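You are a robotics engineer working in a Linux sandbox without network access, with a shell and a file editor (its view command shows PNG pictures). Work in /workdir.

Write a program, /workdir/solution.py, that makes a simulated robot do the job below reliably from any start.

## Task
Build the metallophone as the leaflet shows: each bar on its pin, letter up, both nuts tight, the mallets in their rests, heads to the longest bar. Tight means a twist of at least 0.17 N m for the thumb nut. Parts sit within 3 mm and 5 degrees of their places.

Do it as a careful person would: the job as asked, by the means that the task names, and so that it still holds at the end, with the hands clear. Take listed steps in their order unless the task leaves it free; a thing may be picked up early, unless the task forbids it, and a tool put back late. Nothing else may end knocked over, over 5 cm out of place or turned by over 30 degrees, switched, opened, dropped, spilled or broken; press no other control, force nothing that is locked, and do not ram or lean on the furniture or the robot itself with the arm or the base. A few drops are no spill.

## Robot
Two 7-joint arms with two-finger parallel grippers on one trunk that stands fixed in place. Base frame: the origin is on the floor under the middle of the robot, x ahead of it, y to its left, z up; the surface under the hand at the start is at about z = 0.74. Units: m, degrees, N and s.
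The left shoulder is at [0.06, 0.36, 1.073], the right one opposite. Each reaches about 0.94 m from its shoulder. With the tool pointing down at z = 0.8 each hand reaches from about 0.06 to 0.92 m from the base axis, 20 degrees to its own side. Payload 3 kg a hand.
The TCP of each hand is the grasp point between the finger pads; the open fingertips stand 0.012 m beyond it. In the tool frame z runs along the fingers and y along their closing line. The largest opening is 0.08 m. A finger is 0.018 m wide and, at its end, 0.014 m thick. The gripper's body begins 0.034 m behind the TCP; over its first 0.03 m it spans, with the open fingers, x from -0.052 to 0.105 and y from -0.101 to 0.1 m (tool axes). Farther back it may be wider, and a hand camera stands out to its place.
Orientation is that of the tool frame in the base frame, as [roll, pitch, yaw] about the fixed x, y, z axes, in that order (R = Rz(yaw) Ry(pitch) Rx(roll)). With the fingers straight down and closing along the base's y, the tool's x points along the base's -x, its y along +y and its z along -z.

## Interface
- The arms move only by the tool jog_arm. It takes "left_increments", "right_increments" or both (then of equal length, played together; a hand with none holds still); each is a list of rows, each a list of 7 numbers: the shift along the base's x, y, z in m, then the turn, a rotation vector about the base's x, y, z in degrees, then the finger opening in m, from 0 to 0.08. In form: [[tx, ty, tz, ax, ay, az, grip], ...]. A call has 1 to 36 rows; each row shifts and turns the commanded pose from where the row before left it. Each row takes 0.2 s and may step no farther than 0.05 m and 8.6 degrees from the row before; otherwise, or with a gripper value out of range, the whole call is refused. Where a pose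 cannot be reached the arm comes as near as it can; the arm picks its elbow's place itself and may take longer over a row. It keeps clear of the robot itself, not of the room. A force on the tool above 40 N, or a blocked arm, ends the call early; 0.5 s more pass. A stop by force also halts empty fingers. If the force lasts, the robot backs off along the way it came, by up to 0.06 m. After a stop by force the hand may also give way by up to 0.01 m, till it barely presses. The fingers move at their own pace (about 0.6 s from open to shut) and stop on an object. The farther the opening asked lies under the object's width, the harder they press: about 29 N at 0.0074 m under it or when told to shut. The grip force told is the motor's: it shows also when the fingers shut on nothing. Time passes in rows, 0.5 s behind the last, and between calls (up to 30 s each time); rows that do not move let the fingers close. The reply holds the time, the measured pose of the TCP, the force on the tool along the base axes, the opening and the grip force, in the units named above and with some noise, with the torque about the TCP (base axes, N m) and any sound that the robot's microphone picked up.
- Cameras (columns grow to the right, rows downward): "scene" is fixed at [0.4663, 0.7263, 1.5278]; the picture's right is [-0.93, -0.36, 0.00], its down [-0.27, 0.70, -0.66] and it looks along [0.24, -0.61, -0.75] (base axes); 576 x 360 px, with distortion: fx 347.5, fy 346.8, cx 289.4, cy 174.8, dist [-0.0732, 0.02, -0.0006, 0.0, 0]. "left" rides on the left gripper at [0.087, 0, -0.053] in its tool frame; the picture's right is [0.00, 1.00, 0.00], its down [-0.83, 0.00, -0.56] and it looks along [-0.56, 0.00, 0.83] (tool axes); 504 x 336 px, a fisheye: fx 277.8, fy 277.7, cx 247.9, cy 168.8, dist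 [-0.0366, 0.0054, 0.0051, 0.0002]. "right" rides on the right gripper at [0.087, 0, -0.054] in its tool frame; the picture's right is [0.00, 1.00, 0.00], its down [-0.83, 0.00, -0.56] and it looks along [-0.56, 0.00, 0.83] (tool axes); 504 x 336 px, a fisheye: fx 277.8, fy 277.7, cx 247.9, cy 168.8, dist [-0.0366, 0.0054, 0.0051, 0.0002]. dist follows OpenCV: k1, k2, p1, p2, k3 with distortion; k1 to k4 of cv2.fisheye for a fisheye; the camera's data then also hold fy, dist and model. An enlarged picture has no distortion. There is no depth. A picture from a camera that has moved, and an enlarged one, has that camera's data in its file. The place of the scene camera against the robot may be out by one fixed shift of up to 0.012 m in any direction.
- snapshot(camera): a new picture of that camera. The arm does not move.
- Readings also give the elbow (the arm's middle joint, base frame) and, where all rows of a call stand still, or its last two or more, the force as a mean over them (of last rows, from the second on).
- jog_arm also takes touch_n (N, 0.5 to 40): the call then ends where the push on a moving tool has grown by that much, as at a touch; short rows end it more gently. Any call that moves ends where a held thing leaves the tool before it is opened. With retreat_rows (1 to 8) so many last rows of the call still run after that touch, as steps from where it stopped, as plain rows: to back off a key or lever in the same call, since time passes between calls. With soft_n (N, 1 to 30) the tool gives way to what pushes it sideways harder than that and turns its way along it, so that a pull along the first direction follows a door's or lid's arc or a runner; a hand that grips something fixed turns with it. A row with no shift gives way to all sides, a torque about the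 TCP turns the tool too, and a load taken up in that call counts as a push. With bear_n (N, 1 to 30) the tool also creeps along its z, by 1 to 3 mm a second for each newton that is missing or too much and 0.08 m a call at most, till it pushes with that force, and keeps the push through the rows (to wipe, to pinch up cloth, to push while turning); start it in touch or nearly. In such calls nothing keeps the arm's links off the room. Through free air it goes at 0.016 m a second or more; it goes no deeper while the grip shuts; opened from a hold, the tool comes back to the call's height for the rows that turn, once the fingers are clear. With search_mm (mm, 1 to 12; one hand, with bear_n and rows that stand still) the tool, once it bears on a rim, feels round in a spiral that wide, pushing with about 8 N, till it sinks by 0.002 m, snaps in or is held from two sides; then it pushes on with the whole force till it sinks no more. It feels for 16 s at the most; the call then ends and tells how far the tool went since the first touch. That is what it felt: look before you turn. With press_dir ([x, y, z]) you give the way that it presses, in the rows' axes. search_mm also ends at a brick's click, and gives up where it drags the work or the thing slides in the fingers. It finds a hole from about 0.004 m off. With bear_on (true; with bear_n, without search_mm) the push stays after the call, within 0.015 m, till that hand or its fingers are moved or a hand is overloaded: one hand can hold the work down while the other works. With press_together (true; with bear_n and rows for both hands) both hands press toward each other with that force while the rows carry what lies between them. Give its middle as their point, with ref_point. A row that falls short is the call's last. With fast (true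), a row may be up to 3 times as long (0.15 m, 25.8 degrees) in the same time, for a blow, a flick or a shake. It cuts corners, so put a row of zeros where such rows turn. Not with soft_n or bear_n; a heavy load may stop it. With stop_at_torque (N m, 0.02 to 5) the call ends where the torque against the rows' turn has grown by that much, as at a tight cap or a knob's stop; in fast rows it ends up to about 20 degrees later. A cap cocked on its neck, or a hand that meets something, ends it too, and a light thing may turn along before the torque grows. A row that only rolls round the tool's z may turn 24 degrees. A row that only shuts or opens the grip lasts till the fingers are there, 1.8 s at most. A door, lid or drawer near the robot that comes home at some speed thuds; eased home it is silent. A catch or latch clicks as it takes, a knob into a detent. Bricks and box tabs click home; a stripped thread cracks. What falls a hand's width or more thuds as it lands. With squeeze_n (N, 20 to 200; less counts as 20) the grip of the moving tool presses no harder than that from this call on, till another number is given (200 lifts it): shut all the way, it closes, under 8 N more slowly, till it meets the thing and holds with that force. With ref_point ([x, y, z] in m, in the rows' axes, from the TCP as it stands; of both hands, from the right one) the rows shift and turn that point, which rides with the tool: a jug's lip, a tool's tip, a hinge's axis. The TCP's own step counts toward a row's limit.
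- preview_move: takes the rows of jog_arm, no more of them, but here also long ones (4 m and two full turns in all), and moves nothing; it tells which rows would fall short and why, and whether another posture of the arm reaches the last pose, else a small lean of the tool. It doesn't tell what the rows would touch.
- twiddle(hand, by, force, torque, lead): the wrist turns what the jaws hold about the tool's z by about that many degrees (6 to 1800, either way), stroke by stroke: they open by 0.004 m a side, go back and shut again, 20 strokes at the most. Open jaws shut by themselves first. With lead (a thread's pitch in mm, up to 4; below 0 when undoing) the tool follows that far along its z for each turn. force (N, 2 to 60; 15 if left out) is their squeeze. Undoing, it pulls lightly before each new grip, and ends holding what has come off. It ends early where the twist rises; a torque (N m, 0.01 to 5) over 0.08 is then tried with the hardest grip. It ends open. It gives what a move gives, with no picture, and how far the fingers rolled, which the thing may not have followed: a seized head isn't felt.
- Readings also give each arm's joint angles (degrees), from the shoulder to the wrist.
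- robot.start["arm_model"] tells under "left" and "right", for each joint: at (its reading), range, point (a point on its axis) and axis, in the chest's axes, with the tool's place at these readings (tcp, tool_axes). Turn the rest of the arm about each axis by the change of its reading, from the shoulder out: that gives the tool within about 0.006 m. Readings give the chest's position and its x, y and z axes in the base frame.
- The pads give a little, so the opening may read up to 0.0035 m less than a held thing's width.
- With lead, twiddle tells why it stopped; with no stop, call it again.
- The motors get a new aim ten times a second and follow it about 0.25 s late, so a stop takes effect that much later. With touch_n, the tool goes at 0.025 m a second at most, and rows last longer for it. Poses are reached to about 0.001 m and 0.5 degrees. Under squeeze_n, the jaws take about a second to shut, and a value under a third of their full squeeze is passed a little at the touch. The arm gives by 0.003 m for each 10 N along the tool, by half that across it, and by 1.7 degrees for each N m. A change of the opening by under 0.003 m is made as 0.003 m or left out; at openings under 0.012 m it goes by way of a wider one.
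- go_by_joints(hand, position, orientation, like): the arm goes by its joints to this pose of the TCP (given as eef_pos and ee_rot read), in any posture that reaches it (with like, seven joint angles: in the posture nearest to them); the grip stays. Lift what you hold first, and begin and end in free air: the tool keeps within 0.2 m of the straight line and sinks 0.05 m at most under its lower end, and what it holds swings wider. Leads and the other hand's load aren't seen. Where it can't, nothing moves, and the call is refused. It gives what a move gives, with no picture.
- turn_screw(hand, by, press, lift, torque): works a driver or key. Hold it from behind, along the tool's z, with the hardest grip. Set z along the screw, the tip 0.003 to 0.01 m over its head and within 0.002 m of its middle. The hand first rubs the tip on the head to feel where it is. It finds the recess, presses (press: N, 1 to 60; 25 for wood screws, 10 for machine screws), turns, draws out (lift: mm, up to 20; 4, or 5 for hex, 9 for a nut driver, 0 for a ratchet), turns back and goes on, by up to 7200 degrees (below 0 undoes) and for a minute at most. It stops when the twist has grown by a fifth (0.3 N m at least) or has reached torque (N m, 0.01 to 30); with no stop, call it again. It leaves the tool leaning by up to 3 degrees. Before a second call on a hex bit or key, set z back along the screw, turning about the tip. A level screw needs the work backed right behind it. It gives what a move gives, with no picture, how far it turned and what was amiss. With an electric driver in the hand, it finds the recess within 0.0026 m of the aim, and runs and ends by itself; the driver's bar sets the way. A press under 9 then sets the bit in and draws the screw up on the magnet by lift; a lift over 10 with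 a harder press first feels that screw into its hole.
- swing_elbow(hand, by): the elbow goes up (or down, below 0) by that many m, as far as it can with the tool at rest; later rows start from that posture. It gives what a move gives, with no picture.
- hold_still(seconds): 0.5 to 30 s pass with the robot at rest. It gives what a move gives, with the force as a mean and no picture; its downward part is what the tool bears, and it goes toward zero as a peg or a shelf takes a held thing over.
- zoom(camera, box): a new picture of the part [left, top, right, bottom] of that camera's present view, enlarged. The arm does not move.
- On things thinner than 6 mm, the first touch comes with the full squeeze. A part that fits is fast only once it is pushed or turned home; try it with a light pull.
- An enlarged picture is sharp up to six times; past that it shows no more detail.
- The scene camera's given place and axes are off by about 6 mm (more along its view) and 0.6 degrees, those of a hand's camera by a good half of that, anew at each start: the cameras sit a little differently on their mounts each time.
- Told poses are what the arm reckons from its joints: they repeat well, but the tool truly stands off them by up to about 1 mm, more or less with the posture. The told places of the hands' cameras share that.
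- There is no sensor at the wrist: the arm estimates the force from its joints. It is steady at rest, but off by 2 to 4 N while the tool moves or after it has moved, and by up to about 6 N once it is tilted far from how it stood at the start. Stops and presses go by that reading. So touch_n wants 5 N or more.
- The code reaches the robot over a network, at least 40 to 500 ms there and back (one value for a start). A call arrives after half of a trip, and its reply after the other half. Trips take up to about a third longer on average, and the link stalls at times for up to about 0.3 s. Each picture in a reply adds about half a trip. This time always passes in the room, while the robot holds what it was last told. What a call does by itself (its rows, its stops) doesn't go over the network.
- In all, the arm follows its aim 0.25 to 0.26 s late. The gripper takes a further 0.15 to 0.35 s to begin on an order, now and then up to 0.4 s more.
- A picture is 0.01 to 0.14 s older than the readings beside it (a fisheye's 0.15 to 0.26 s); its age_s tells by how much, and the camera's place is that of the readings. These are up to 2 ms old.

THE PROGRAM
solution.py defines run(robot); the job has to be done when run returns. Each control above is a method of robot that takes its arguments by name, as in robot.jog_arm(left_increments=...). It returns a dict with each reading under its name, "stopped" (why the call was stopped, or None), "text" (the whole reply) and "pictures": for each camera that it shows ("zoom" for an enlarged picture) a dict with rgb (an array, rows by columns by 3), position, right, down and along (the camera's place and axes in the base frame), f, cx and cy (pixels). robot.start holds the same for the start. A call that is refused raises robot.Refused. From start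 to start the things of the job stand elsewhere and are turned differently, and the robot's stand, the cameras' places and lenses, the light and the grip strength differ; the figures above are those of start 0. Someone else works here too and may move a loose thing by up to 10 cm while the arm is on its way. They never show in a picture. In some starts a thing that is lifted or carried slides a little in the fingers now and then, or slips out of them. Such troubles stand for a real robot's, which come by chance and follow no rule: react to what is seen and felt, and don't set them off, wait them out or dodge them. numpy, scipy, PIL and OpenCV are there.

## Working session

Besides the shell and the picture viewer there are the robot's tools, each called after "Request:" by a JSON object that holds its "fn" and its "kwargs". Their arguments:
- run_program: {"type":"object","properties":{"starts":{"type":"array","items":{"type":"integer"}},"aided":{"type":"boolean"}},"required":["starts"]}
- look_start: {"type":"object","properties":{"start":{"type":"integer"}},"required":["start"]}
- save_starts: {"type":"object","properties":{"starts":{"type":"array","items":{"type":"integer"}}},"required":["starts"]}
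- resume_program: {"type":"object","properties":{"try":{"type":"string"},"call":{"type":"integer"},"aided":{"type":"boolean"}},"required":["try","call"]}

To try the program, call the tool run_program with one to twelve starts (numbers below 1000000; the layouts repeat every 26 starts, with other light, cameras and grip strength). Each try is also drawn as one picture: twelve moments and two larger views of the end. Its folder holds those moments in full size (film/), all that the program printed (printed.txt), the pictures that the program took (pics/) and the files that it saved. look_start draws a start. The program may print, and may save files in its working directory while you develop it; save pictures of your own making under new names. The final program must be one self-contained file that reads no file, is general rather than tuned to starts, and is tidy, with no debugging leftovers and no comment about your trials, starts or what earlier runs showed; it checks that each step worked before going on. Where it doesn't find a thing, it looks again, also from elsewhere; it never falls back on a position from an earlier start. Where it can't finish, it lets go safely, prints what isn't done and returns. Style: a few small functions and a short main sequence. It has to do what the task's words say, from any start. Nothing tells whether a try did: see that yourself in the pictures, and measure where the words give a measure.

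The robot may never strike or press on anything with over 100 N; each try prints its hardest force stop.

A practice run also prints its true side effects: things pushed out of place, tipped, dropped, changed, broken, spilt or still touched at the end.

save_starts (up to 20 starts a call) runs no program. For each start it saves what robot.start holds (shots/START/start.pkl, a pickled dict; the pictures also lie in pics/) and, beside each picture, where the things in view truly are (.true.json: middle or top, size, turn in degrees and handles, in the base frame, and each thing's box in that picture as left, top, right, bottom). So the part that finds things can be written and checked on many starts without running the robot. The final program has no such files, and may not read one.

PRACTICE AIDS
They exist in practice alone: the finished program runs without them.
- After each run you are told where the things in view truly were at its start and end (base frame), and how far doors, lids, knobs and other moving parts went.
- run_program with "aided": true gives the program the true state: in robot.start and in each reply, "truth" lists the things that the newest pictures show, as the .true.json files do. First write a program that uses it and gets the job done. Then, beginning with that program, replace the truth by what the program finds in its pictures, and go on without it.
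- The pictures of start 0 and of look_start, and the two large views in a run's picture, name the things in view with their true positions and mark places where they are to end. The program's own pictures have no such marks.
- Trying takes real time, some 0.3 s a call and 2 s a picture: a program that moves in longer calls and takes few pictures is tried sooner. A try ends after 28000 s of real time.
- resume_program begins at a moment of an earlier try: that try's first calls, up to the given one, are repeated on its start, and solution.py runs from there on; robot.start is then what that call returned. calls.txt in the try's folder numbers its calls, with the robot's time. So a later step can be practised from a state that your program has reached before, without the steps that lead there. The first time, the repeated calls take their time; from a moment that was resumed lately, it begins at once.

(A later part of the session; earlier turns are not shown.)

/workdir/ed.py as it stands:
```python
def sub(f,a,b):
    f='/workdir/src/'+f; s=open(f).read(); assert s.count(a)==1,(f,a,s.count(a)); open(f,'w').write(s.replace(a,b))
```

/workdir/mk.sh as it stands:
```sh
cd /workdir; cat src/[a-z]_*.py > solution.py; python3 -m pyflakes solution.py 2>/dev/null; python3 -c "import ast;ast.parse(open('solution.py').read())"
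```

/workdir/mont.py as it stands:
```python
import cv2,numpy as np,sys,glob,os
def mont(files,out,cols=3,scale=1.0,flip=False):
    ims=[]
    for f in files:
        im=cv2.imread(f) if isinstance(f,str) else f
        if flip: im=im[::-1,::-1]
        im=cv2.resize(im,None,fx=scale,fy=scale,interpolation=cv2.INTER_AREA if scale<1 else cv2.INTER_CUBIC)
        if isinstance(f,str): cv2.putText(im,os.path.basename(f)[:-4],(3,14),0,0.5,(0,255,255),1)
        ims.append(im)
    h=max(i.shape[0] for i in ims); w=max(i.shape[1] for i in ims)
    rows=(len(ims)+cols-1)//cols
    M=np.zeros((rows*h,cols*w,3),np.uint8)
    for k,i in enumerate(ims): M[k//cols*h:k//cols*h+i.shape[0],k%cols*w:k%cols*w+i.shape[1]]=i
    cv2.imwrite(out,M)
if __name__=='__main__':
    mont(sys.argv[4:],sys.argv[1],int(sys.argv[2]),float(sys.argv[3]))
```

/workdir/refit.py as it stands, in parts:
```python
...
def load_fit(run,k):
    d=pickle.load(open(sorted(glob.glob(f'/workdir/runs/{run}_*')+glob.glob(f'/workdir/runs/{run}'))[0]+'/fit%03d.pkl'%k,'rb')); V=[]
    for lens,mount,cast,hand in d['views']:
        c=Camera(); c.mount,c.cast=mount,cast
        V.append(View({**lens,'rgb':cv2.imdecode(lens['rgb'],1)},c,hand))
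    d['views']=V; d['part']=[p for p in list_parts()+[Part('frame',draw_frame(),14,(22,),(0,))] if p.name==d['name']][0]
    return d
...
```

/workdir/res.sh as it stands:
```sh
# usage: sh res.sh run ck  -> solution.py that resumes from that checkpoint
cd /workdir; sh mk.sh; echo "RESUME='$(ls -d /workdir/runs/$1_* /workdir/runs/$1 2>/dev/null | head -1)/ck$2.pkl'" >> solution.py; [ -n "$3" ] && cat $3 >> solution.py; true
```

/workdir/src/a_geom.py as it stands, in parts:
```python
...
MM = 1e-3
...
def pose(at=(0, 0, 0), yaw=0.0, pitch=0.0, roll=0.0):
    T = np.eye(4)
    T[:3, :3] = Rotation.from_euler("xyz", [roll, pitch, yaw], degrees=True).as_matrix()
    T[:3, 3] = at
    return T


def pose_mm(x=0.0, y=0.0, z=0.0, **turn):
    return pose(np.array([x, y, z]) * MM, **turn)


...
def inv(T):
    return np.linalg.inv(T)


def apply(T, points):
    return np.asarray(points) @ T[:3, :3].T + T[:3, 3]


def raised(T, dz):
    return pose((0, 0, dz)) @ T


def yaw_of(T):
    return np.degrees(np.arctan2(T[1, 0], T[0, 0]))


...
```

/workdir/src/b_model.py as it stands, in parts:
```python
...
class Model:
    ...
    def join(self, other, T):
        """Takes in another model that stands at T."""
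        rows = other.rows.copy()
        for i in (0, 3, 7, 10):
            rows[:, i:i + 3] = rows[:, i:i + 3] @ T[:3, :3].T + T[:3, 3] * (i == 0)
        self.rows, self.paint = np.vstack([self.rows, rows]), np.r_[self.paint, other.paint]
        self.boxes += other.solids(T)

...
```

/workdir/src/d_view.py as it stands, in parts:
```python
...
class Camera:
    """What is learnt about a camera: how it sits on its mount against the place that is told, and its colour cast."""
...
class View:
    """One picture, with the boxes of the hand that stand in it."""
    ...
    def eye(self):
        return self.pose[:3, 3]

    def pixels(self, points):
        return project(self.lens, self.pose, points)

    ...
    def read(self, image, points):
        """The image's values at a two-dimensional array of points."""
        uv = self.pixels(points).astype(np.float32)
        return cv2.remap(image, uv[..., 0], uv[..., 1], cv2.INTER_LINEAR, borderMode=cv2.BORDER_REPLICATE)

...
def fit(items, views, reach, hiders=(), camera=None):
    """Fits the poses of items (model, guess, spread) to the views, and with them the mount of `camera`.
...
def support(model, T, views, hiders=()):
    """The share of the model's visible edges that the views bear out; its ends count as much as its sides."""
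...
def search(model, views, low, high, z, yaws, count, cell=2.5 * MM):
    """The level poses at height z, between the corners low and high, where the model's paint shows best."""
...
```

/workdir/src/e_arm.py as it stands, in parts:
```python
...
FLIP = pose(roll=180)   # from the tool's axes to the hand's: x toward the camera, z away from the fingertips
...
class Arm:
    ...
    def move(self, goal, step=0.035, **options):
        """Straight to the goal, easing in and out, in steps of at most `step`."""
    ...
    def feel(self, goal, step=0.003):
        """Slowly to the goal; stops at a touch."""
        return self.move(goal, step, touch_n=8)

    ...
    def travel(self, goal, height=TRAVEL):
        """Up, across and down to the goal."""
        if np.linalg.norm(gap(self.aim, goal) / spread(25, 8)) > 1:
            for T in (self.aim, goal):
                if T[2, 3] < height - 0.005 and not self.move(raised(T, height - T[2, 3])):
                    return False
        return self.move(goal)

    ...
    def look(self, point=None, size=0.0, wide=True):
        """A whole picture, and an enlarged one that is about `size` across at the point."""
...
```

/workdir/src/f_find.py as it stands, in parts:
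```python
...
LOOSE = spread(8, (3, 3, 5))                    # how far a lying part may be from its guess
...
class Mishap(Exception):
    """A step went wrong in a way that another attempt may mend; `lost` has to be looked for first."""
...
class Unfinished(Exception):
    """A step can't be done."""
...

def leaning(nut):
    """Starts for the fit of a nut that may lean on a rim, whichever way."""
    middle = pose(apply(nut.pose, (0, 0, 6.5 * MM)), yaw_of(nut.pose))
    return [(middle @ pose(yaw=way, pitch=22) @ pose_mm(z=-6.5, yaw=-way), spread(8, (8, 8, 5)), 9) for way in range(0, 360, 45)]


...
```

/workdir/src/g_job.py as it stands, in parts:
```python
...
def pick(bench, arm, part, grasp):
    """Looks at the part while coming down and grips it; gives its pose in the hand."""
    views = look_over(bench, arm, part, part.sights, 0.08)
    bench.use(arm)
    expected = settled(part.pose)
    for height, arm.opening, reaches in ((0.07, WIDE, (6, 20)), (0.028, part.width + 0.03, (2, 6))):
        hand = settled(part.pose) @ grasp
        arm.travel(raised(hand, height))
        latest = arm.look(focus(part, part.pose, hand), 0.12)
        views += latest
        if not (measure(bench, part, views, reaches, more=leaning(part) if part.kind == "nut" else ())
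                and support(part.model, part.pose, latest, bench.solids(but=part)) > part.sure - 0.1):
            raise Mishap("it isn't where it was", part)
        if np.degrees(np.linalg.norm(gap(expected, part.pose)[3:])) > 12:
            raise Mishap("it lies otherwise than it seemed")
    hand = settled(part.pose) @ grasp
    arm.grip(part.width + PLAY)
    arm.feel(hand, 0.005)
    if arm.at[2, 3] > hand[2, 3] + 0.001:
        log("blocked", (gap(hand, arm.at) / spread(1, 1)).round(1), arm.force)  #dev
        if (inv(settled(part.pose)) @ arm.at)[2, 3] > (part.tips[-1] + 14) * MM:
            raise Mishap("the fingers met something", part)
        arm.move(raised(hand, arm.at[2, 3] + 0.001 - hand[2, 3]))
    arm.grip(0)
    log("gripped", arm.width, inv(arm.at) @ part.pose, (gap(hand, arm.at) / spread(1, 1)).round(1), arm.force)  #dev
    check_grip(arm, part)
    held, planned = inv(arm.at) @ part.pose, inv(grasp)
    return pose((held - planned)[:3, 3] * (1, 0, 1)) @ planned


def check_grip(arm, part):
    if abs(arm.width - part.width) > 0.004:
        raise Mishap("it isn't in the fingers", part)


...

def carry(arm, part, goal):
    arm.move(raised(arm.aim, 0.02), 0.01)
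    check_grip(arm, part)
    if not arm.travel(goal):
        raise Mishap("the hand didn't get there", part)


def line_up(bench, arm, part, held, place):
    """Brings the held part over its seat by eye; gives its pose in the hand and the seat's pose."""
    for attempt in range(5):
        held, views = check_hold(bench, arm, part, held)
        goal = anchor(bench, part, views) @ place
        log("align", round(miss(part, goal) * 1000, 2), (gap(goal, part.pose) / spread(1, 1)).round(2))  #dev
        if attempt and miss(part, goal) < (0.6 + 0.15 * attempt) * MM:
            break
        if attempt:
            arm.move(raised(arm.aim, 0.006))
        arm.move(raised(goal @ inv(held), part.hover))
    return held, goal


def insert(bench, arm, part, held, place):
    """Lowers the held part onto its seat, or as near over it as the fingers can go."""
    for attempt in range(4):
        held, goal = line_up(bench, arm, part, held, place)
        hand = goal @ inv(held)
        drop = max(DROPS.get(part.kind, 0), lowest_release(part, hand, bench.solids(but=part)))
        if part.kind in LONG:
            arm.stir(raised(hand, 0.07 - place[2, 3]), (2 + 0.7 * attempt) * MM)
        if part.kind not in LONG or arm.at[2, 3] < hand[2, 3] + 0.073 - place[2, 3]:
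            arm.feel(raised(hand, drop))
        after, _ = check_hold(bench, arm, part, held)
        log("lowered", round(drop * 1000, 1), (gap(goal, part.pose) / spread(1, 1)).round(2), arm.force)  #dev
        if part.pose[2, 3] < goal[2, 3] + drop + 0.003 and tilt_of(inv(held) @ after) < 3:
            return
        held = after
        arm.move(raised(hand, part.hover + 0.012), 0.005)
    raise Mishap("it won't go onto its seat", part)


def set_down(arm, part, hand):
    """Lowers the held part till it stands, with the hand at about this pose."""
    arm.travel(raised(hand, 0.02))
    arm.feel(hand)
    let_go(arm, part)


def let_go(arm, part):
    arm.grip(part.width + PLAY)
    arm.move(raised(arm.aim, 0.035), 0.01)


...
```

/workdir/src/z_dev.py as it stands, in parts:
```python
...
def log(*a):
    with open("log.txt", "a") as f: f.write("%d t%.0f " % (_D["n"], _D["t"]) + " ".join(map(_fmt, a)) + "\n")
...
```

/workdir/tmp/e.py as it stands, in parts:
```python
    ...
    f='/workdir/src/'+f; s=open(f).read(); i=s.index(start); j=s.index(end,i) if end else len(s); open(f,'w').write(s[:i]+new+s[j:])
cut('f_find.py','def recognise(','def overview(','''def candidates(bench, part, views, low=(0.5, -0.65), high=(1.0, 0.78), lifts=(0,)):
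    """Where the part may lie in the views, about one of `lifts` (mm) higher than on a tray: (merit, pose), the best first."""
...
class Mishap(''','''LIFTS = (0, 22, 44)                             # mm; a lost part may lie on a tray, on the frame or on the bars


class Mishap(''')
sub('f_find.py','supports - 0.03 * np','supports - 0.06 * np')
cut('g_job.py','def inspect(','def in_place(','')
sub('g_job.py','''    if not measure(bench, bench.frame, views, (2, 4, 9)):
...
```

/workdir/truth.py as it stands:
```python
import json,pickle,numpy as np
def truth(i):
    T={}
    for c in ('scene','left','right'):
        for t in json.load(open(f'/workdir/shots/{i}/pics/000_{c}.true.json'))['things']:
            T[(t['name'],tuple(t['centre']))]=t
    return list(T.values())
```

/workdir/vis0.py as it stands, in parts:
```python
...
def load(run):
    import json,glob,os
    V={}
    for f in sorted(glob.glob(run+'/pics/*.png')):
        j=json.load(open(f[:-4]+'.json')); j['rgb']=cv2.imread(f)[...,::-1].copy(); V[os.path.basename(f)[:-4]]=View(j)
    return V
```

```bash
cd /workdir && cat > tmp/x.py <<'EOF'
from refit import *
import re
S=[]
for d in sorted(glob.glob('runs/031_*')+glob.glob('runs/027_*')):
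    L=open(d+'/log.txt').read().split('\n'); prev=[]
    for l in L:
        m=re.search(r'fit#(\d+) keeper strip (\S+) .*err \((.*)\)',l)
        if m: prev.append((int(m[1]),m[2],m[3]))
        if ' choose ' in l: prev=[]
        if ' gripped ' in l or 'MISHAP' in l:
            for k,s,e in prev: S.append((d.split('/')[1],k,s,e))
            prev=[]
for run,k,s,e in S:
    d=load_fit(run,k); part=d['part']; t=[t for t in d['truth'] if 'strip' in t['name']]
    out=[]
    for x in (0,-10,10,-20,20):
        T=fit([(part.model,d['guess']@pose_mm(x),LOOSE)],d['views'],6,d['hiders'])[0]
        out.append('%.2f/%s'%(support(part.model,T,d['views'],d['hiders']),'%.1f'%(1000*(T[:3,3]-t[0]['centre'])@T[:3,0]) if t else '?'))
    print(run,k,s,e,'|',' '.join(out))
EOF
python3 - < tmp/x.py; for d in runs/031_*; do echo $d $(grep " lowered " $d/log.txt | awk '{z=$7; if (z>$4+3) printf "%s ", $1}'); done
```

```text
027_start0 127 0.79 -0 0.7 -0.6 | 0.79/-0.0 0.41/-11.7 0.55/2.8 0.41/-20.5 0.40/22.5
027_start0 128 0.79 -0.1 0.9 -0.5 | 0.80/-0.1 0.51/-11.6 0.80/-0.1 0.42/-20.5 0.43/20.5
027_start13 118 0.75 0.2 -0.6 -1.1 | 0.75/-0.2 0.76/-0.5 0.57/8.9 0.33/-23.3 0.39/20.4
027_start13 119 0.74 -0 -0.6 -0.8 | 0.75/0.0 0.47/-5.8 0.55/10.4 0.39/-23.3 0.42/20.4
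027_start3 131 0.59 1.2 0.8 -2.6 | 0.59/-1.2 0.35/-6.9 0.49/9.0 0.25/-22.6 0.34/19.4
027_start3 132 0.55 1.5 0.9 -2.9 | 0.54/-1.4 0.37/-6.9 0.42/11.1 0.26/-23.2 0.34/18.3
027_start3 136 0.76 -0.2 -0.6 0 | 0.76/0.6 0.44/-16.8 0.74/0.6 0.35/-19.4 0.38/18.6
027_start3 137 0.76 -0.3 -0.6 -0.2 | 0.76/0.6 0.48/-1.9 0.41/11.6 0.39/-19.4 0.40/18.7
027_start5 123 0.63 0.3 -0.1 -0.9 | 0.63/-0.3 0.64/-0.7 0.48/6.7 0.34/-20.3 0.34/20.5
027_start5 124 0.56 0.6 -0.1 -1.3 | 0.52/0.2 0.55/-3.2 0.45/10.6 0.31/-23.1 0.38/21.2
027_start5 125 0.76 0.1 -0 -0.7 | 0.60/-3.5 0.39/-19.8 0.76/0.1 0.32/-29.9 0.44/11.2
027_start5 126 0.76 -0.2 -0.1 -0.2 | 0.76/0.2 0.58/-3.1 0.50/10.7 0.36/-20.7 0.52/20.9
027_start5 130 0.69 0.5 -0.4 0.5 | 0.69/0.5 0.42/-9.7 0.37/8.1 0.34/-16.7 0.27/23.5
027_start5 131 0.7 0.7 -0.5 0.1 | 0.70/0.5 0.44/-9.7 0.38/8.1 0.38/-16.6 0.31/23.6
031_start1 127 0.83 -0 -0.9 -1.3 | 0.83/-0.0 0.55/-12.6 0.83/0.1 0.45/-21.7 0.37/22.7
031_start1 128 0.83 -0.1 -0.9 -1.1 | 0.83/-0.2 0.61/-4.4 0.82/-0.1 0.44/-21.0 0.37/22.8
031_start12 125 0.6 1.4 -1.4 -0.3 | 0.60/1.3 0.42/-11.2 0.61/1.6 0.31/-19.6 0.36/16.3
031_start12 126 0.62 0.6 -0.9 0.8 | 0.62/0.6 0.51/-8.6 0.59/1.0 0.37/-20.5 0.31/24.3
031_start12 130 0.8 -0.4 0.4 0.2 | 0.80/-0.4 0.43/-10.7 0.41/10.6 0.44/-17.8 0.40/16.7
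031_start12 131 0.83 -0.4 0.4 0 | 0.83/-0.4 0.45/-10.7 0.44/10.6 0.47/-17.8 0.43/17.2
031_start16 127 0.76 0.4 0.4 -1.4 | 0.76/0.4 0.55/-9.6 0.76/0.8 0.37/-21.3 0.32/21.7
031_start16 128 0.78 0.3 0.3 -1.3 | 0.78/0.3 0.59/-9.1 0.78/0.5 0.42/-20.7 0.36/24.0
031_start16 129 0.47 -13 0.7 -1.9 | 0.47/-13.0 0.40/-20.5 0.80/0.4 0.32/-26.9 0.58/3.9
031_start16 130 0.5 -12.5 0.8 -1.8 | 0.51/-10.1 0.47/-20.9 0.82/0.6 0.36/-31.8 0.60/4.7
031_start16 134 0.85 -0.1 -0.3 -0.3 | 0.43/17.4 0.85/0.3 0.40/22.2 0.85/0.3 0.37/38.2
031_start16 135 0.87 -0.1 -0.3 -0.3 | 0.87/0.3 0.46/-6.8 0.47/11.1 0.49/-16.8 0.46/18.0
031_start2 139 0.73 1.2 -0.6 -1.2 | 0.73/1.2 0.50/-10.7 0.55/2.9 0.44/-20.2 0.37/22.4
031_start2 140 0.76 0.4 -0.7 0 | 0.75/0.5 0.50/-12.3 0.61/3.0 0.40/-22.2 0.43/21.1
031_start23 156 0.61 0.2 -0.5 -1.4 | 0.61/-0.3 0.61/-0.5 0.48/11.5 0.32/-22.3 0.40/21.0
031_start23 157 0.59 0.5 -0.5 -1.9 | 0.59/-0.6 0.36/-3.7 0.49/11.8 0.33/-22.6 0.44/21.1
031_start24 126 0.81 1.2 0.4 -1.2 | 0.81/1.2 0.52/-9.9 0.48/6.4 0.44/-19.6 0.37/24.2
031_start24 127 0.85 1 0.5 -0.8 | 0.85/1.0 0.58/-8.5 0.51/6.0 0.48/-20.0 0.42/23.9
031_start6 123 0.75 -1.4 0.5 -0.1 | 0.75/1.4 0.75/1.3 0.53/13.1 0.34/-22.0 0.39/22.3
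031_start6 124 0.8 -1.7 0.5 0.3 | 0.80/1.7 0.48/-4.1 0.63/12.2 0.39/-21.9 0.44/22.5
031_start8 122 0.71 1.2 0.5 -0.8 | 0.71/1.2 0.47/-10.5 0.71/1.4 0.38/-19.8 0.38/21.5
031_start8 123 0.73 0.7 0.8 -0.1 | 0.73/0.7 0.43/-11.8 0.57/2.6 0.37/-21.4 0.41/22.3
runs/031_start1 259 530
runs/031_start12 579 588
runs/031_start16
runs/031_start2 570 583
runs/031_start23 371 380 397 410
runs/031_start24 288
runs/031_start6
runs/031_start8
```

```bash
cd /workdir && f(){ awk -v a=$2 -v b=$3 '$1>=a && $1<=b' runs/$1/log.txt | grep -v "CHECKP\|frame 0\|STOP" | cut -c1-135; echo; }; f 031_start12 577 600; f 031_start2 566 570; f 031_start1 255 259;  f 031_start24 284 288
```

```text
579 t1459   fit#158 thumb nut 0.84 [753.3 -44.5 831.4|-0.3 -0.1 -0.4] d (-0.1 0 -0.2 -0.1 -0.1 -0) err (0.3 -0.5 2.9) tilt 0
579 t1459 held [-0.0 0.3 -15.2|-0.5 0.1 90.0]
579 t1459 lowered 5.8 (-0.08 0.04 13.47 -0.28 -0.06 0.18) (0.2 0 2.3)
582 t1463   fit#159 thumb nut 0.76 [753.4 -44.4 851.5|0.2 0.2 -0.4] d (0.1 0 -0 -0.1 0 0) err (0.4 -0.4 2) tilt 0
582 t1463 held [-0.0 0.4 -15.2|-0.5 0.2 90.0]
582 t1463 stud 0.77 (-1.01 0.5 0) [753.6 -45.0 817.7|-0.0 -0.0 -90.6]
582 t1463 align 0.64 (-0.25 0.59 33.75 0.16 0.18 0.23)
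585 t1471   fit#161 thumb nut 0.8 [753.1 -44.6 839.5|0.1 0.1 -0.9] d (-0 0 -0.3 -0 -0 0) err (0.1 -0.6 2) tilt 0
585 t1471 held [-0.1 0.3 -15.5|-0.6 0.2 90.0]
585 t1471 stud 0.82 (-1.05 0.67 0) [753.4 -44.7 817.7|-0.0 -0.0 -90.6]
585 t1471 align 0.32 (-0.31 0.09 21.82 0.12 0.05 -0.25)
588 t1479   fit#163 thumb nut 0.81 [753.4 -44.7 831.4|0.0 0.1 -0.9] d (-0 0.1 0.3 -0.1 0 0) err (0.4 -0.7 2.9) tilt 0
588 t1479 held [-0.1 0.3 -15.2|-0.7 0.2 90.0]
588 t1479 lowered 5.8 (-0.01 -0.04 13.72 0.01 0.06 -0.25) (-0.7 0.5 2.2)
591 t1483   fit#164 thumb nut 0.81 [753.3 -44.5 851.4|-0.0 -0.0 -0.4] d (-0.1 0 -0.4 -0 -0.1 0) err (1.3 -0.5 1.9) tilt 0
591 t1483 held [-0.1 0.2 -15.6|-0.7 0.1 90.0]
591 t1483 stud 0.76 (-0.85 0.38 0) [753.3 -45.2 817.8|-0.0 -0.0 -90.6]
591 t1483 align 0.68 (0.04 0.67 33.58 -0.02 -0.03 0.23)
594 t1491   fit#166 thumb nut 0.8 [752.8 -44.7 839.9|-0.1 0.0 -0.4] d (0.1 0 -0 -0.1 0.1 0) err (0.8 -0.7 2.4) tilt 0
594 t1491 held [-0.2 0.3 -15.6|-0.8 0.1 90.0]
594 t1491 stud 0.84 (-1.13 0.62 0) [753.4 -44.9 817.8|-0.0 -0.0 -90.6]
594 t1491 align 0.66 (-0.64 0.16 22.03 -0.1 0.02 0.21)
597 t1499   fit#168 thumb nut 0.86 [753.2 -46.2 824.9|-0.2 0.1 -0.4] d (-0.1 0 0.1 -0 -0.1 0) err (1.2 -0.1 2.4) tilt 0
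597 t1499 held [-0.2 0.2 -15.5|-0.8 0.1 90.0]
597 t1499 lowered 5.8 (-0.21 -1.24 7.02 -0.23 0.07 0.21) (-2.8 -4.1 4.9)
598 t1565 TEXT twiddle fingers rolled: 900.0 / strokes: 7

567 t1301   fit#167 thumb nut 0.8 [752.4 -136.4 839.3|-0.3 0.3 0.4] d (-0.1 0 -0.5 -0.1 0 0) err (-0.5 -0.3 1.8) tilt 1
567 t1301 held [-0.1 -0.2 -15.1|-0.2 -0.0 90.0]
567 t1301 stud 1.0 (-1.1 0.01 -0) [752.4 -136.8 817.7|-0.0 -0.0 -89.7]
567 t1301 align 0.42 (0.01 0.42 21.54 -0.28 0.26 0.08)
570 t1309   fit#169 thumb nut 0.89 [752.9 -136.4 831.2|-0.4 0.2 0.4] d (-0.1 0.1 0.1 -0.1 -0 0) err (-0 -0.4 2.7) tilt 1
570 t1309 held [-0.1 -0.3 -15.0|-0.3 -0.1 90.0]
570 t1309 lowered 5.8 (0.49 0.37 13.45 -0.39 0.24 0.08) (1.1 0.4 2.2)

256 t606   fit#64 teal bar 0.91 [717.7 -29.7 805.3|0.1 -4.1 -1.3] d (-0.1 0.7 -2.7 0 -4.2 -0.9) err (0.4 0.3 -1.7) tilt 4
256 t606 held [-3.4 0.5 -12.5|0.3 12.6 0.0]
256 t606   fit#66 pin rail 0.79 [751.7 -11.6 773.6|-0.2 0.0 -90.6] d (-0.3 0.1 -0 0 0 0) err (-0.3 0.3 0.1) tilt 0
256 t606 align 0.57 (-0.11 0.59 17.57 0.08 -4.28 -0.65)
259 t614   fit#67 teal bar 0.91 [718.0 -30.0 798.1|-0.0 3.5 -0.8] d (0.3 -0.3 3.3 0 3.5 -0) err (0.2 -0 2.1) tilt 0
259 t614 held [-2.3 0.2 -9.3|0.3 16.1 0.0]
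259 t614 lowered 6.5 (0.31 0.29 10.37 -0.04 3.32 -0.21) (-1.3 -0.7 1.7)

285 t632   fit#66 teal bar 0.78 [718.2 7.4 805.8|0.4 -0.2 0.4] d (0.3 -0.1 -0.3 -0 0.2 -0) err (-0.8 0.4 -1.2) tilt 1
285 t632 held [-2.7 0.1 -12.3|-0.0 12.8 0.1]
285 t632   fit#68 pin rail 0.64 [751.8 27.0 771.7|0.3 0.1 -89.4] d (0.2 0.1 0 0 -0 -0) err (-0.2 0.9 -1.8) tilt 0
285 t632 align 0.31 (0.18 -0.1 20.34 0.22 0.04 -0.24)
288 t640   fit#69 teal bar 0.79 [718.2 7.4 796.8|0.4 0.7 0.2] d (-0.1 0.3 1.8 -0 1 -0.2) err (-0.7 1.4 -0.2) tilt 1
288 t640 held [-2.4 0.5 -10.5|-0.1 13.8 -0.1]
288 t640 lowered 8.0 (0.13 -0.17 11.37 0.28 0.96 -0.43) (0.7 2 6.7)
```

```bash
cd /workdir && cat > tmp/x.py <<'EOF'
from ed import sub
sub('f_find.py','''def leaning(nut):
    """Starts for the fit of a nut that may lean on a rim, whichever way."""
    middle = pose(apply(nut.pose, (0, 0, 6.5 * MM)), yaw_of(nut.pose))
''','''def other_ways(part):
    """More starts for a fit: a long part may lie farther along its line, and a nut may lean on a rim, whichever way."""
    if part.kind != "nut":
        return [(part.pose @ pose_mm(x), LOOSE, 6) for x in (-10, 10, -20, 20) if part.kind != "frame"]
    middle = pose(apply(part.pose, (0, 0, 6.5 * MM)), yaw_of(part.pose))
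''')
sub('g_job.py','''more=leaning(part) if part.kind == "nut" else ())''','''more=other_ways(part))''')
sub('g_job.py','''    """Lowers the held part onto its seat, or as near over it as the fingers can go."""
    for attempt in range(4):
        held, goal = line_up(bench, arm, part, held, place)
        hand = goal @ inv(held)
''','''    """Lowers the held part onto its seat, or as near over it as the fingers can go.

    The eye is least sure along its line of sight, so further attempts aim a little nearer and farther.
    """
    for attempt, nearer in enumerate((0, 1.3, -1.3, 0)):
        held, goal = line_up(bench, arm, part, held, place)
        hand = goal @ inv(held) @ pose_mm(nearer)
        arm.move(raised(hand, part.hover))
''')
sub('g_job.py','''def carry(arm, part, goal):
    arm.move(raised(arm.aim, 0.02), 0.01)
    check_grip(arm, part)
''','''def comes_free(arm):
    """Lifts a nut a little up and aside; tells whether what lies beside it stays behind."""
    spots = apply(arm.at, np.dstack([*np.mgrid[16:46, -25:26], np.full((30, 51), -12)]) * MM)
    views = arm.look()
    arm.move(raised(arm.aim @ pose_mm(4, 4), 0.012), 0.006)
    shades = [views[0].read(view.tints[..., 2], spots) for view in views + arm.look()]
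    log("comes_free", np.corrcoef([(s - cv2.blur(s, (7, 7))).ravel() for s in shades])[0, 1], np.array([(s - cv2.blur(s, (7, 7))).std() * 100 for s in shades]))  #dev
    return np.corrcoef([(s - cv2.blur(s, (7, 7))).ravel() for s in shades])[0, 1] < 0.6


def carry(arm, part, goal):
    start = arm.aim
    if part.kind == "nut" and not comes_free(arm):
        arm.feel(start)
        let_go(arm, part)
        raise Unfinished("a thumb nut is stuck fast to its tray")
    arm.move(raised(start, 0.02), 0.01)
    check_grip(arm, part)
''')
EOF
python3 - < tmp/x.py; sh res.sh 031_start16 524
```

```text
(no output)
```

Request:
{"fn": "resume_program", "kwargs": {"try": "031_start16", "call": 524, "aided": true}}

```text
start 16: the program ran to its end; ended at 1062 s after 47 calls; force stops 0; side effects: none; picture: runs/036_start16/film.png
truly, at the start (base frame, m): metallophone frame middle [0.743, 0.086, 0.784], turned 180.0 degrees; pin rail middle [0.765, 0.488, 0.77], turned 0.0 degrees; keeper strip middle [0.764, -0.22, 0.759], turned 1.0 degrees; red tone bar middle [0.854, -0.108, 0.757], turned -89.0 degrees; orange tone bar middle [0.673, 0.435, 0.757], turned -90.0 degrees; yellow tone bar middle [0.858, 0.377, 0.757], turned -90.0 degrees; green tone bar middle [0.67, -0.169, 0.757], turned -89.0 degrees; teal tone bar middle [0.858, 0.435, 0.757], turned -90.0 degrees; blue tone bar middle [0.669, -0.111, 0.757], turned -89.0 degrees; purple tone bar middle [0.673, 0.377, 0.757], turned -90.0 degrees; white tone bar middle [0.855, -0.166, 0.757], turned -89.0 degrees; mallet middle [0.765, 0.533, 0.758], turned 180.0 degrees; mallet middle [0.765, -0.266, 0.758], turned -179.0 degrees; thumb nut middle [0.574, 0.528, 0.753], turned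 180.0 degrees; thumb nut middle [0.583, -0.118, 0.752], turned 52.0 degrees; keeper tray middle [0.763, -0.185, 0.749], turned -89.0 degrees
truly, at the end (base frame, m): metallophone frame middle [0.696, 0.119, 0.784], turned -97.0 degrees; pin rail middle [0.767, 0.109, 0.79], turned -97.0 degrees; keeper strip middle [0.767, 0.111, 0.812], turned 83.0 degrees; red tone bar middle [0.742, 0.246, 0.791], turned -96.0 degrees; orange tone bar middle [0.74, 0.208, 0.791], turned -96.0 degrees; yellow tone bar middle [0.737, 0.17, 0.791], turned -96.0 degrees; green tone bar middle [0.733, 0.133, 0.791], turned -97.0 degrees; teal tone bar middle [0.731, 0.096, 0.791], turned -98.0 degrees; blue tone bar middle [0.729, 0.058, 0.791], turned -99.0 degrees; purple tone bar middle [0.726, 0.02, 0.791], turned -99.0 degrees; white tone bar middle [0.722, -0.018, 0.791], turned -99.0 degrees; mallet middle [0.891, 0.523, 0.762], turned -165.0 degrees; mallet middle [0.765, -0.267, 0.758], turned -179.0 degrees; thumb nut middle [0.686, 0.46, 0.759], turned -165.0 degrees; thumb nut middle [0.583, -0.118, 0.752], turned 52.0 degrees; pin rail tray middle [0.89, 0.438, 0.766], turned -75.0 degrees
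Not done: a thumb nut is stuck fast to its tray. Not in place: thumb nut, thumb nut, mallet, mallet
```

```bash
cd /workdir && cut -c1-150 runs/036_start16/log.txt | tail -8
```

```text
550 t1027   fit#147 thumb nut 0.63 [683.3 454.3 747.7|-14.4 7.4 0.1] d (-5 -0.6 3 -10.1 7.9 1.4) err (-0.9 -4.1 -5) tilt 9
550 t1027 MISHAP thumb nut it lies otherwise than it seemed
551 t1031 choose thumb nut 16 left [0.0 0.0 15.2|0.0 0.0 60.0] [752.0 305.6 815.2|-0.0 0.0 0.3] [-13.8 29.8 4.6 108.2 3.2 42.1 -102.1]
555 t1035   fit#148 thumb nut 0.99 [684.9 457.4 751.2|-11.1 -2.4 0.8] d (1.2 2.1 4.3 3.3 -9.7 -1.5) err (-0.4 -1.4 -1.4) tilt 9
560 t1040   fit#149 thumb nut 0.98 [685.4 458.5 752.1|-9.7 -2.8 0.9] d (0.5 0.9 1.1 1.4 -0.3 -0) err (0 -0.4 -0.5) tilt 9
563 t1049 gripped 0.0244 [-0.0 -0.3 -15.3|-0.1 0.1 -60.0] (-0 0.3 0.1 -0.1 -0.1 0) (0.5 1.9 -2)
566 t1050 comes_free 0.7185729681505683 (10.13 10.02)
571 t1062 END real 56
```

```bash
cd /workdir && cut -c1-150 runs/036_start16/log.txt | head -12; ls runs/036_start16/pics | head -20
```

```text
524 t0 ===== thumb nut
524 t0 CHECKPOINT 524
524 t0 choose thumb nut 1 left [0.0 0.0 15.2|0.0 0.0 90.0] [752.0 305.6 815.2|-0.0 0.0 0.3] [21.7 55.0 9.4 58.6 -8.5 67.0 -59.3]
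528 t997   fit#145 thumb nut 0.94 [574.4 526.5 746.5|0.1 -0.1 -0.0] d (0.8 -2 3.7 -0.1 0.2 -0) err (0.4 -1.5 -0) tilt 0
533 t1003   fit#146 thumb nut 0.96 [574.3 526.2 746.0|-0.1 -0.2 -0.0] d (-0.1 -0.3 -0.5 -0.2 -0.1 0) err (0.3 -1.8 -0.5) tilt 0
536 t1010 gripped 0.0244 [0.1 0.5 -15.0|-0.2 -0.2 -89.8] (-0.1 -0.5 -0.2 -0 -0.1 -0.2) (1.2 1.9 -1)
539 t1012 comes_free 0.2716654188782257 (9.49 10.13)
542 t1017 STOP jog_arm stopped in row 8 (left hand): the held thing left the tool; the commanded pose is now the measured one
542 t1017 MISHAP thumb nut the hand didn't get there
546 t1022 recognise thumb nut 1.27 [688.3 454.7 744.7|-4.2 -0.7 0.0] err (3.2 -4.8 -7.8) tilt 9
546 t1022 choose thumb nut 1 left [0.0 0.0 15.2|0.0 0.0 90.0] [752.0 305.6 815.2|-0.0 0.0 0.3] [-23.0 8.2 -2.7 119.1 0.5 52.7 -116.0]
550 t1027   fit#147 thumb nut 0.63 [683.3 454.3 747.7|-14.4 7.4 0.1] d (-5 -0.6 3 -10.1 7.9 1.4) err (-0.9 -4.1 -5) tilt 9
574_zoom.json
574_zoom.png
577_left.json
577_left.png
578_zoom.json
578_zoom.png
582_left.json
582_left.png
583_zoom.json
583_zoom.png
587_left.json
587_left.png
589_left.json
589_left.png
595_left.json
595_left.png
596_zoom.json
596_zoom.png
599_left.json
599_left.png
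```

```bash
cd /workdir && python3 - <<'EOF'
import cv2,numpy as np
a,b=[cv2.imread(f'runs/036_start16/pics/{k}_left.png')[60:300,130:370] for k in (587,589)]
cv2.imwrite('tmp/m.png',cv2.resize(np.hstack([a,b]),None,fx=2.5,fy=2.5,interpolation=cv2.INTER_CUBIC))
EOF
cat runs/036_start16/pics/589_left.json | head -c 600
```

```text
{"position": [0.5702, 0.6166, 0.8251], "right": [1.0, -0.0047, -0.0047], "down": [-0.0013, -0.8269, 0.5624], "along": [-0.0066, -0.5624, -0.8269], "f": 277.8, "cx": 247.9, "cy": 168.8, "fy": 277.7, "dist": [-0.0366, 0.0054, 0.0051, 0.0002], "model": "fisheye", "age_s": 0.209}
```

View /workdir/tmp/m.png

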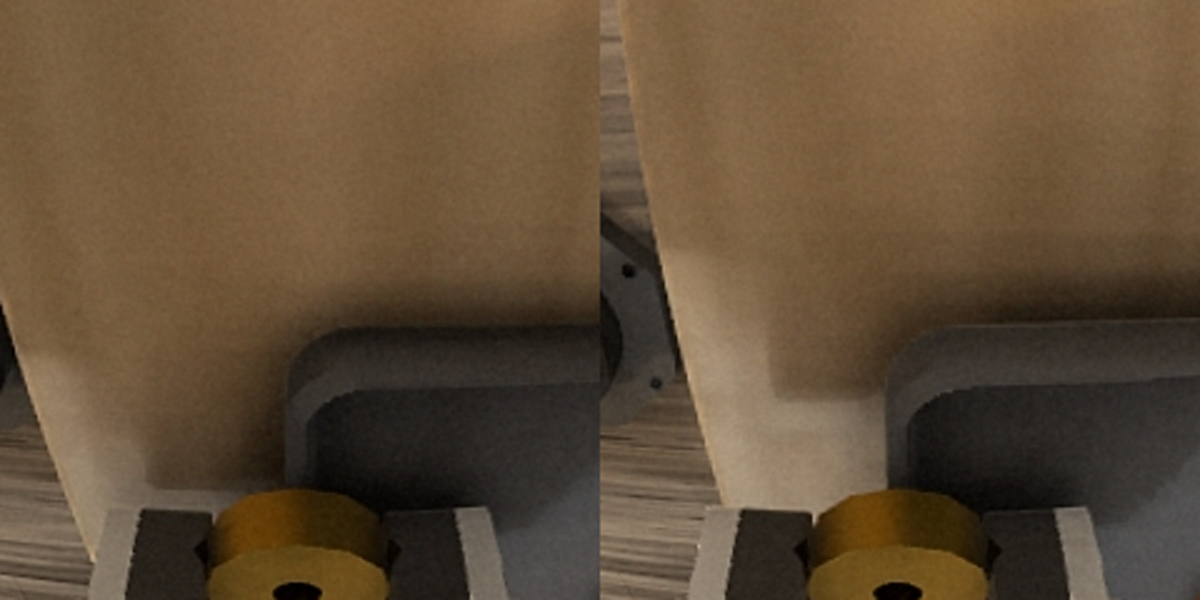

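```bash
cd /workdir && cat dev.py | head -40; cat > tmp/x.py <<'EOF'
from refit import *
import json
def pic(run,k,side='left'):
    j=json.load(open(f'runs/{run}/pics/{k}_{side}.json')); j['rgb']=cv2.imread(f'runs/{run}/pics/{k}_{side}.png')[...,::-1]; return View(j,Camera())
a,b=pic('036_start16',587),pic('036_start16',589)
L=np.eye(4); L[:3,:3]=np.array([[0,1,0],[-.83,0,-.56],[-.56,0,.83]]).T; L[:3,3]=(.087,0,-.053)
hand=a.told@inv(L)@FLIP
spots = apply(hand, np.dstack([*np.mgrid[16:46, -25:26], np.full((30, 51), -12)]) * MM)
sh=[a.read(v.tints[...,2],spots) for v in (a,b)]
hp=[s-cv2.blur(s,(7,7)) for s in sh]
print(a.pixels(spots)[::29,::50], np.corrcoef([h.ravel() for h in hp])[0,1],[h.std() for h in hp])
cv2.imwrite('tmp/m.png',cv2.resize(np.clip(np.vstack([np.hstack(sh)*100-300,np.hstack(hp)*600+128]),0,255).astype(np.uint8),None,fx=8,fy=8,interpolation=0))
EOF
python3 - < tmp/x.py
```

```text
import glob,os,json,pickle,sys
exec(''.join(open(f).read() for f in sorted(glob.glob('/workdir/src/[a-z]_*.py'))))
from truth import truth
from mont import mont
def true_pose(t):
    n=t['name']; c=np.array(t['centre'],float); y=t['yaw']
    if 'bar' in n: return n.split()[0],pose(c-[0,0,.003],y+90)
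    if 'frame' in n: return 'frame',pose(c-[0,0,.0445],y)
    if 'rail' in n: return 'rail',pose(c-[0,0,.0165],y)
    if 'strip' in n: return 'strip',pose(c-[0,0,.005],y)
    if 'nut' in n: return 'nut',pose(c-[0,0,.0065],0)
    if 'mallet' in n: return 'mallet',pose(c,y+180)
    return 'tray',pose(c,y)
MODELS=dict(frame=draw_frame(),rail=draw_rail(),strip=draw_strip(),nut=draw_nut(),mallet=draw_mallet(),**{c:draw_bar(c) for c in BARS})
def load_pic(path):
    d=json.load(open(path[:-4]+'.json')); d['rgb']=cv2.imread(path)[...,::-1].copy()
    return d
def overview_of(run,first=0):
    cams=dict(left=Camera(),right=Camera()); V=[]
    for f in [f for f in sorted(glob.glob(run+'/pics/*_left.png')+glob.glob(run+'/pics/*_right.png')) if '000_' not in f][first:first+5]:
        p=load_pic(f); side='left' if 'left' in f else 'right'
        hand=told_pose(p)@inv(pose((.087,0,.053))@np.r_[np.c_[np.array([[0,-1,0],[-.83,0,.56],[-.56,0,-.83]]).T,[0,0,0]],[[0,0,0,1]]])
        V.append(View(p,cams[side],hand_boxes(hand,.08)[:5]))
    for c in cams.values(): c.balance([v for v in V if v.camera is c])
    return V
[[[318.9165916  232.61757021]
  [176.8834084  232.61757021]]

 [[334.50161703 163.48055932]
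  [161.29838297 163.48055932]]] 0.36002197219430415 [np.float32(0.08034692), np.float32(0.07198425)]
```

View /workdir/tmp/m.png

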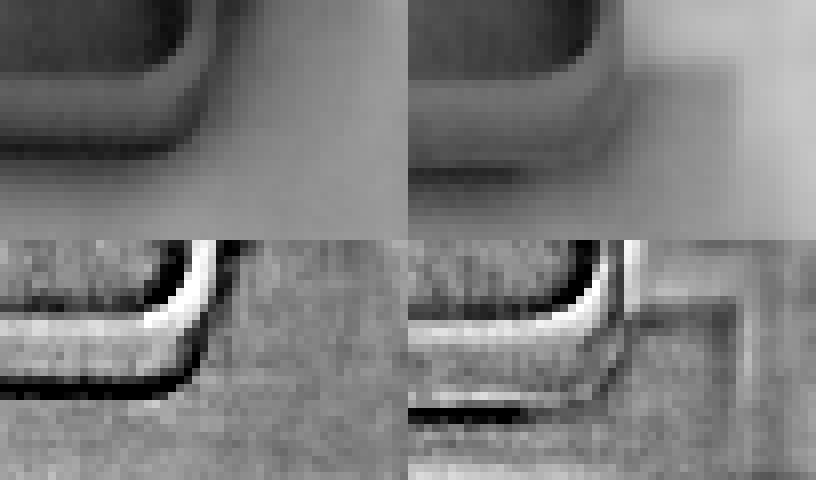

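```bash
cd /workdir && sed -i 's/sh=\[a.read(v.tints\[...,2\],spots) for v in (a,b)\]/sh=[a.read(v.tints@np.float32([1,-1,0]),spots) for v in (a,b)]/' tmp/x.py && python3 - < tmp/x.py | tail -1; cat > tmp/x.py <<'EOF'
from ed import sub
sub('g_job.py','''    arm.move(raised(arm.aim @ pose_mm(4, 4), 0.012), 0.006)
    shades = [views[0].read(view.tints[..., 2], spots) for view in views + arm.look()]
    log("comes_free", np.corrcoef([(s - cv2.blur(s, (7, 7))).ravel() for s in shades])[0, 1], np.array([(s - cv2.blur(s, (7, 7))).std() * 100 for s in shades]))  #dev
    return np.corrcoef([(s - cv2.blur(s, (7, 7))).ravel() for s in shades])[0, 1] < 0.6
''','''    arm.move(raised(arm.aim, 0.008), 0.004)
    arm.move(raised(arm.aim @ pose_mm(-2, 7), 0.004), 0.004)
    hues = [views[0].read(view.tints[..., 0] - view.tints[..., 1], spots) for view in views + arm.look()]
    log("comes_free", np.corrcoef([(s - cv2.blur(s, (7, 7))).ravel() for s in hues])[0, 1], np.array([(s - cv2.blur(s, (7, 7))).std() * 100 for s in hues]))  #dev
    return np.corrcoef([(hue - cv2.blur(hue, (7, 7))).ravel() for hue in hues])[0, 1] < 0.6
''')
EOF
python3 - < tmp/x.py; sh res.sh 031_start16 524
```

```text
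  [161.29838297 163.48055932]]] 0.5463045241540423 [np.float32(0.034676265), np.float32(0.03599526)]
```

Request:
{"fn": "resume_program", "kwargs": {"try": "031_start16", "call": 524, "aided": true}}

```text
start 16: the program ran to its end; ended at 1227 s after 155 calls; force stops 1, the hardest at 50 N; side effects: lead tray r was pushed out of place; picture: runs/037_start16/film.png
truly, at the start (base frame, m): metallophone frame middle [0.743, 0.086, 0.784], turned 180.0 degrees; pin rail middle [0.765, 0.488, 0.77], turned 0.0 degrees; keeper strip middle [0.764, -0.22, 0.759], turned 1.0 degrees; red tone bar middle [0.854, -0.108, 0.757], turned -89.0 degrees; orange tone bar middle [0.673, 0.435, 0.757], turned -90.0 degrees; yellow tone bar middle [0.858, 0.377, 0.757], turned -90.0 degrees; green tone bar middle [0.67, -0.169, 0.757], turned -89.0 degrees; teal tone bar middle [0.858, 0.435, 0.757], turned -90.0 degrees; blue tone bar middle [0.669, -0.111, 0.757], turned -89.0 degrees; purple tone bar middle [0.673, 0.377, 0.757], turned -90.0 degrees; white tone bar middle [0.855, -0.166, 0.757], turned -89.0 degrees; mallet middle [0.765, 0.533, 0.758], turned 180.0 degrees; mallet middle [0.765, -0.266, 0.758], turned -179.0 degrees; thumb nut middle [0.574, 0.528, 0.753], turned 180.0 degrees; thumb nut middle [0.583, -0.118, 0.752], turned 52.0 degrees; keeper tray middle [0.763, -0.185, 0.749], turned -89.0 degrees
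truly, at the end (base frame, m): metallophone frame middle [0.715, 0.095, 0.784], turned -106.0 degrees; pin rail middle [0.784, 0.075, 0.79], turned -106.0 degrees; keeper strip middle [0.784, 0.075, 0.812], turned 74.0 degrees; red tone bar middle [0.779, 0.214, 0.791], turned -105.0 degrees; orange tone bar middle [0.771, 0.176, 0.791], turned -105.0 degrees; yellow tone bar middle [0.763, 0.139, 0.791], turned -104.0 degrees; green tone bar middle [0.755, 0.103, 0.791], turned -106.0 degrees; teal tone bar middle [0.746, 0.066, 0.791], turned -106.0 degrees; blue tone bar middle [0.738, 0.03, 0.791], turned -107.0 degrees; purple tone bar middle [0.729, -0.007, 0.791], turned -107.0 degrees; white tone bar middle [0.72, -0.045, 0.791], turned -107.0 degrees; mallet middle [0.959, 0.491, 0.769], turned -155.0 degrees; mallet middle [0.756, -0.301, 0.758], turned -180.0 degrees; thumb nut middle [0.704, 0.409, 0.787], turned -163.0 degrees; thumb nut middle [0.577, -0.15, 0.752], turned 51.0 degrees; pin rail tray middle [0.908, 0.392, 0.774], turned -73.0 degrees
Not done: the thumb nut isn't in its place. Not in place: thumb nut, thumb nut, mallet, mallet
```

```bash
cd /workdir && cut -c1-150 runs/037_start16/log.txt | tail -5
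```

```text
670 t1214 choose thumb nut 16 left [0.0 0.0 15.2|0.0 0.0 120.0] [799.7 272.6 813.7|-0.0 0.0 -8.9] [-14.3 21.9 5.9 99.4 -2.9 58.9 -97.1]
674 t1217   fit#160 thumb nut 0.27 [700.9 390.9 751.9|0.0 0.2 0.0] d (-3.6 -2.6 -0.6 -0.1 0 -0) err (-3.1 -18.1 -28.6) tilt 9
674 t1217 MISHAP thumb nut it isn't where it was
678 t1223 recognise thumb nut 0.92 [715.9 392.2 746.5|-0.1 0.8 -0.0] err (12 -16.8 -34) tilt 9
679 t1227 END real 195
```

```bash
cd /workdir && python3 - <<'EOF'
import re
p='/workdir/src/g_job.py'; s=open(p).read()
a=s.index('def comes_free'); b=s.index('def line_up')
s=s[:a]+'''def comes_free(arm):
    """Lifts a nut and moves it to both sides; tells whether what lies beside it stays behind."""
    spots = apply(arm.at, np.dstack([*np.mgrid[16:46, -25:26], np.full((30, 51), -12)]) * MM)
    views, lifted = arm.look(), raised(arm.aim, 0.022)
    arm.move(lifted, 0.01)
    for aside in (-9, 9):
        arm.move(lifted @ pose_mm(0, aside), 0.01)
        views += arm.look()
    before, *after = [views[0].read(view.tints[..., 0] - view.tints[..., 1], spots) for view in views]
    log("comes_free", np.array([np.abs(hues - before).mean() for hues in after] + [before.std()]) * 100)  #dev
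    return max(np.abs(hues - before).mean() for hues in after) > 0.6 * before.std() - 0.04


def carry(arm, part, goal):
    start = arm.aim
    if part.kind != "nut":
        arm.move(raised(start, 0.02), 0.01)
    elif not comes_free(arm):
        set_down(arm, part, start)
        raise Unfinished("a thumb nut is stuck fast to its tray")
    check_grip(arm, part)
    if not arm.travel(goal):
        raise Mishap("the hand didn't get there", part)


'''+s[b:]
open(p,'w').write(s)
EOF
sh res.sh 031_start16 524
```

```text
(no output)
```

Request:
{"fn": "resume_program", "kwargs": {"try": "031_start16", "call": 524, "aided": true}}

```text
start 16: the program ran to its end; ended at 1258 s after 181 calls; force stops 2, the hardest at 49 N; side effects: lead tray l was pushed out of place; picture: runs/038_start16/film.png
truly, at the start (base frame, m): metallophone frame middle [0.743, 0.086, 0.784], turned 180.0 degrees; pin rail middle [0.765, 0.488, 0.77], turned 0.0 degrees; keeper strip middle [0.764, -0.22, 0.759], turned 1.0 degrees; red tone bar middle [0.854, -0.108, 0.757], turned -89.0 degrees; orange tone bar middle [0.673, 0.435, 0.757], turned -90.0 degrees; yellow tone bar middle [0.858, 0.377, 0.757], turned -90.0 degrees; green tone bar middle [0.67, -0.169, 0.757], turned -89.0 degrees; teal tone bar middle [0.858, 0.435, 0.757], turned -90.0 degrees; blue tone bar middle [0.669, -0.111, 0.757], turned -89.0 degrees; purple tone bar middle [0.673, 0.377, 0.757], turned -90.0 degrees; white tone bar middle [0.855, -0.166, 0.757], turned -89.0 degrees; mallet middle [0.765, 0.533, 0.758], turned 180.0 degrees; mallet middle [0.765, -0.266, 0.758], turned -179.0 degrees; thumb nut middle [0.574, 0.528, 0.753], turned 180.0 degrees; thumb nut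 middle [0.583, -0.118, 0.752], turned 52.0 degrees; keeper tray middle [0.763, -0.185, 0.749], turned -89.0 degrees
truly, at the end (base frame, m): metallophone frame middle [0.718, 0.097, 0.784], turned -107.0 degrees; pin rail middle [0.787, 0.076, 0.79], turned -107.0 degrees; keeper strip middle [0.786, 0.077, 0.812], turned 73.0 degrees; red tone bar middle [0.786, 0.213, 0.791], turned -106.0 degrees; orange tone bar middle [0.777, 0.177, 0.791], turned -105.0 degrees; yellow tone bar middle [0.767, 0.141, 0.791], turned -105.0 degrees; green tone bar middle [0.758, 0.105, 0.791], turned -106.0 degrees; teal tone bar middle [0.749, 0.069, 0.791], turned -108.0 degrees; blue tone bar middle [0.74, 0.032, 0.791], turned -109.0 degrees; purple tone bar middle [0.731, -0.005, 0.791], turned -109.0 degrees; white tone bar middle [0.721, -0.041, 0.791], turned -109.0 degrees; mallet middle [0.951, 0.577, 0.748], turned -165.0 degrees; mallet middle [0.757, -0.299, 0.758], turned 180.0 degrees; thumb nut middle [0.712, 0.411, 0.799], turned -159.0 degrees; thumb nut middle [0.579, -0.147, 0.752], turned 50.0 degrees; pin rail tray middle [0.916, 0.41, 0.772], turned -69.0 degrees
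Not done: the thumb nut isn't in its place. Not in place: thumb nut, thumb nut, mallet, mallet
```

```bash
cd /workdir && grep comes_free runs/037_start16/log.txt runs/038_start16/log.txt; cut -c1-150 runs/038_start16/log.txt | tail -3
```

```text
runs/037_start16/log.txt:540 t1014 comes_free 0.493904408722558 (4.4 4.04)
runs/037_start16/log.txt:563 t1045 comes_free 0.5303131588277843 (3.99 3.59)
runs/037_start16/log.txt:592 t1089 comes_free 0.15535948952562587 (3.76 4.12)
runs/037_start16/log.txt:623 t1145 comes_free 0.2602153141715869 (3.74 3.98)
runs/038_start16/log.txt:542 t1015 comes_free (13.44 14.32 20.73)
runs/038_start16/log.txt:566 t1047 comes_free (12.58 12.4 18.16)
runs/038_start16/log.txt:596 t1091 comes_free (12.61 13.03 16.98)
runs/038_start16/log.txt:628 t1143 comes_free (18.59 22.03 19.34)
runs/038_start16/log.txt:660 t1187 comes_free (8.16 7.24 3.79)
700 t1248 MISHAP thumb nut it isn't where it was
704 t1253 recognise thumb nut 0.95 [711.9 439.4 755.2|3.1 0.3 0.0] err (-0 28 -37.3) tilt 7
705 t1258 END real 238
```

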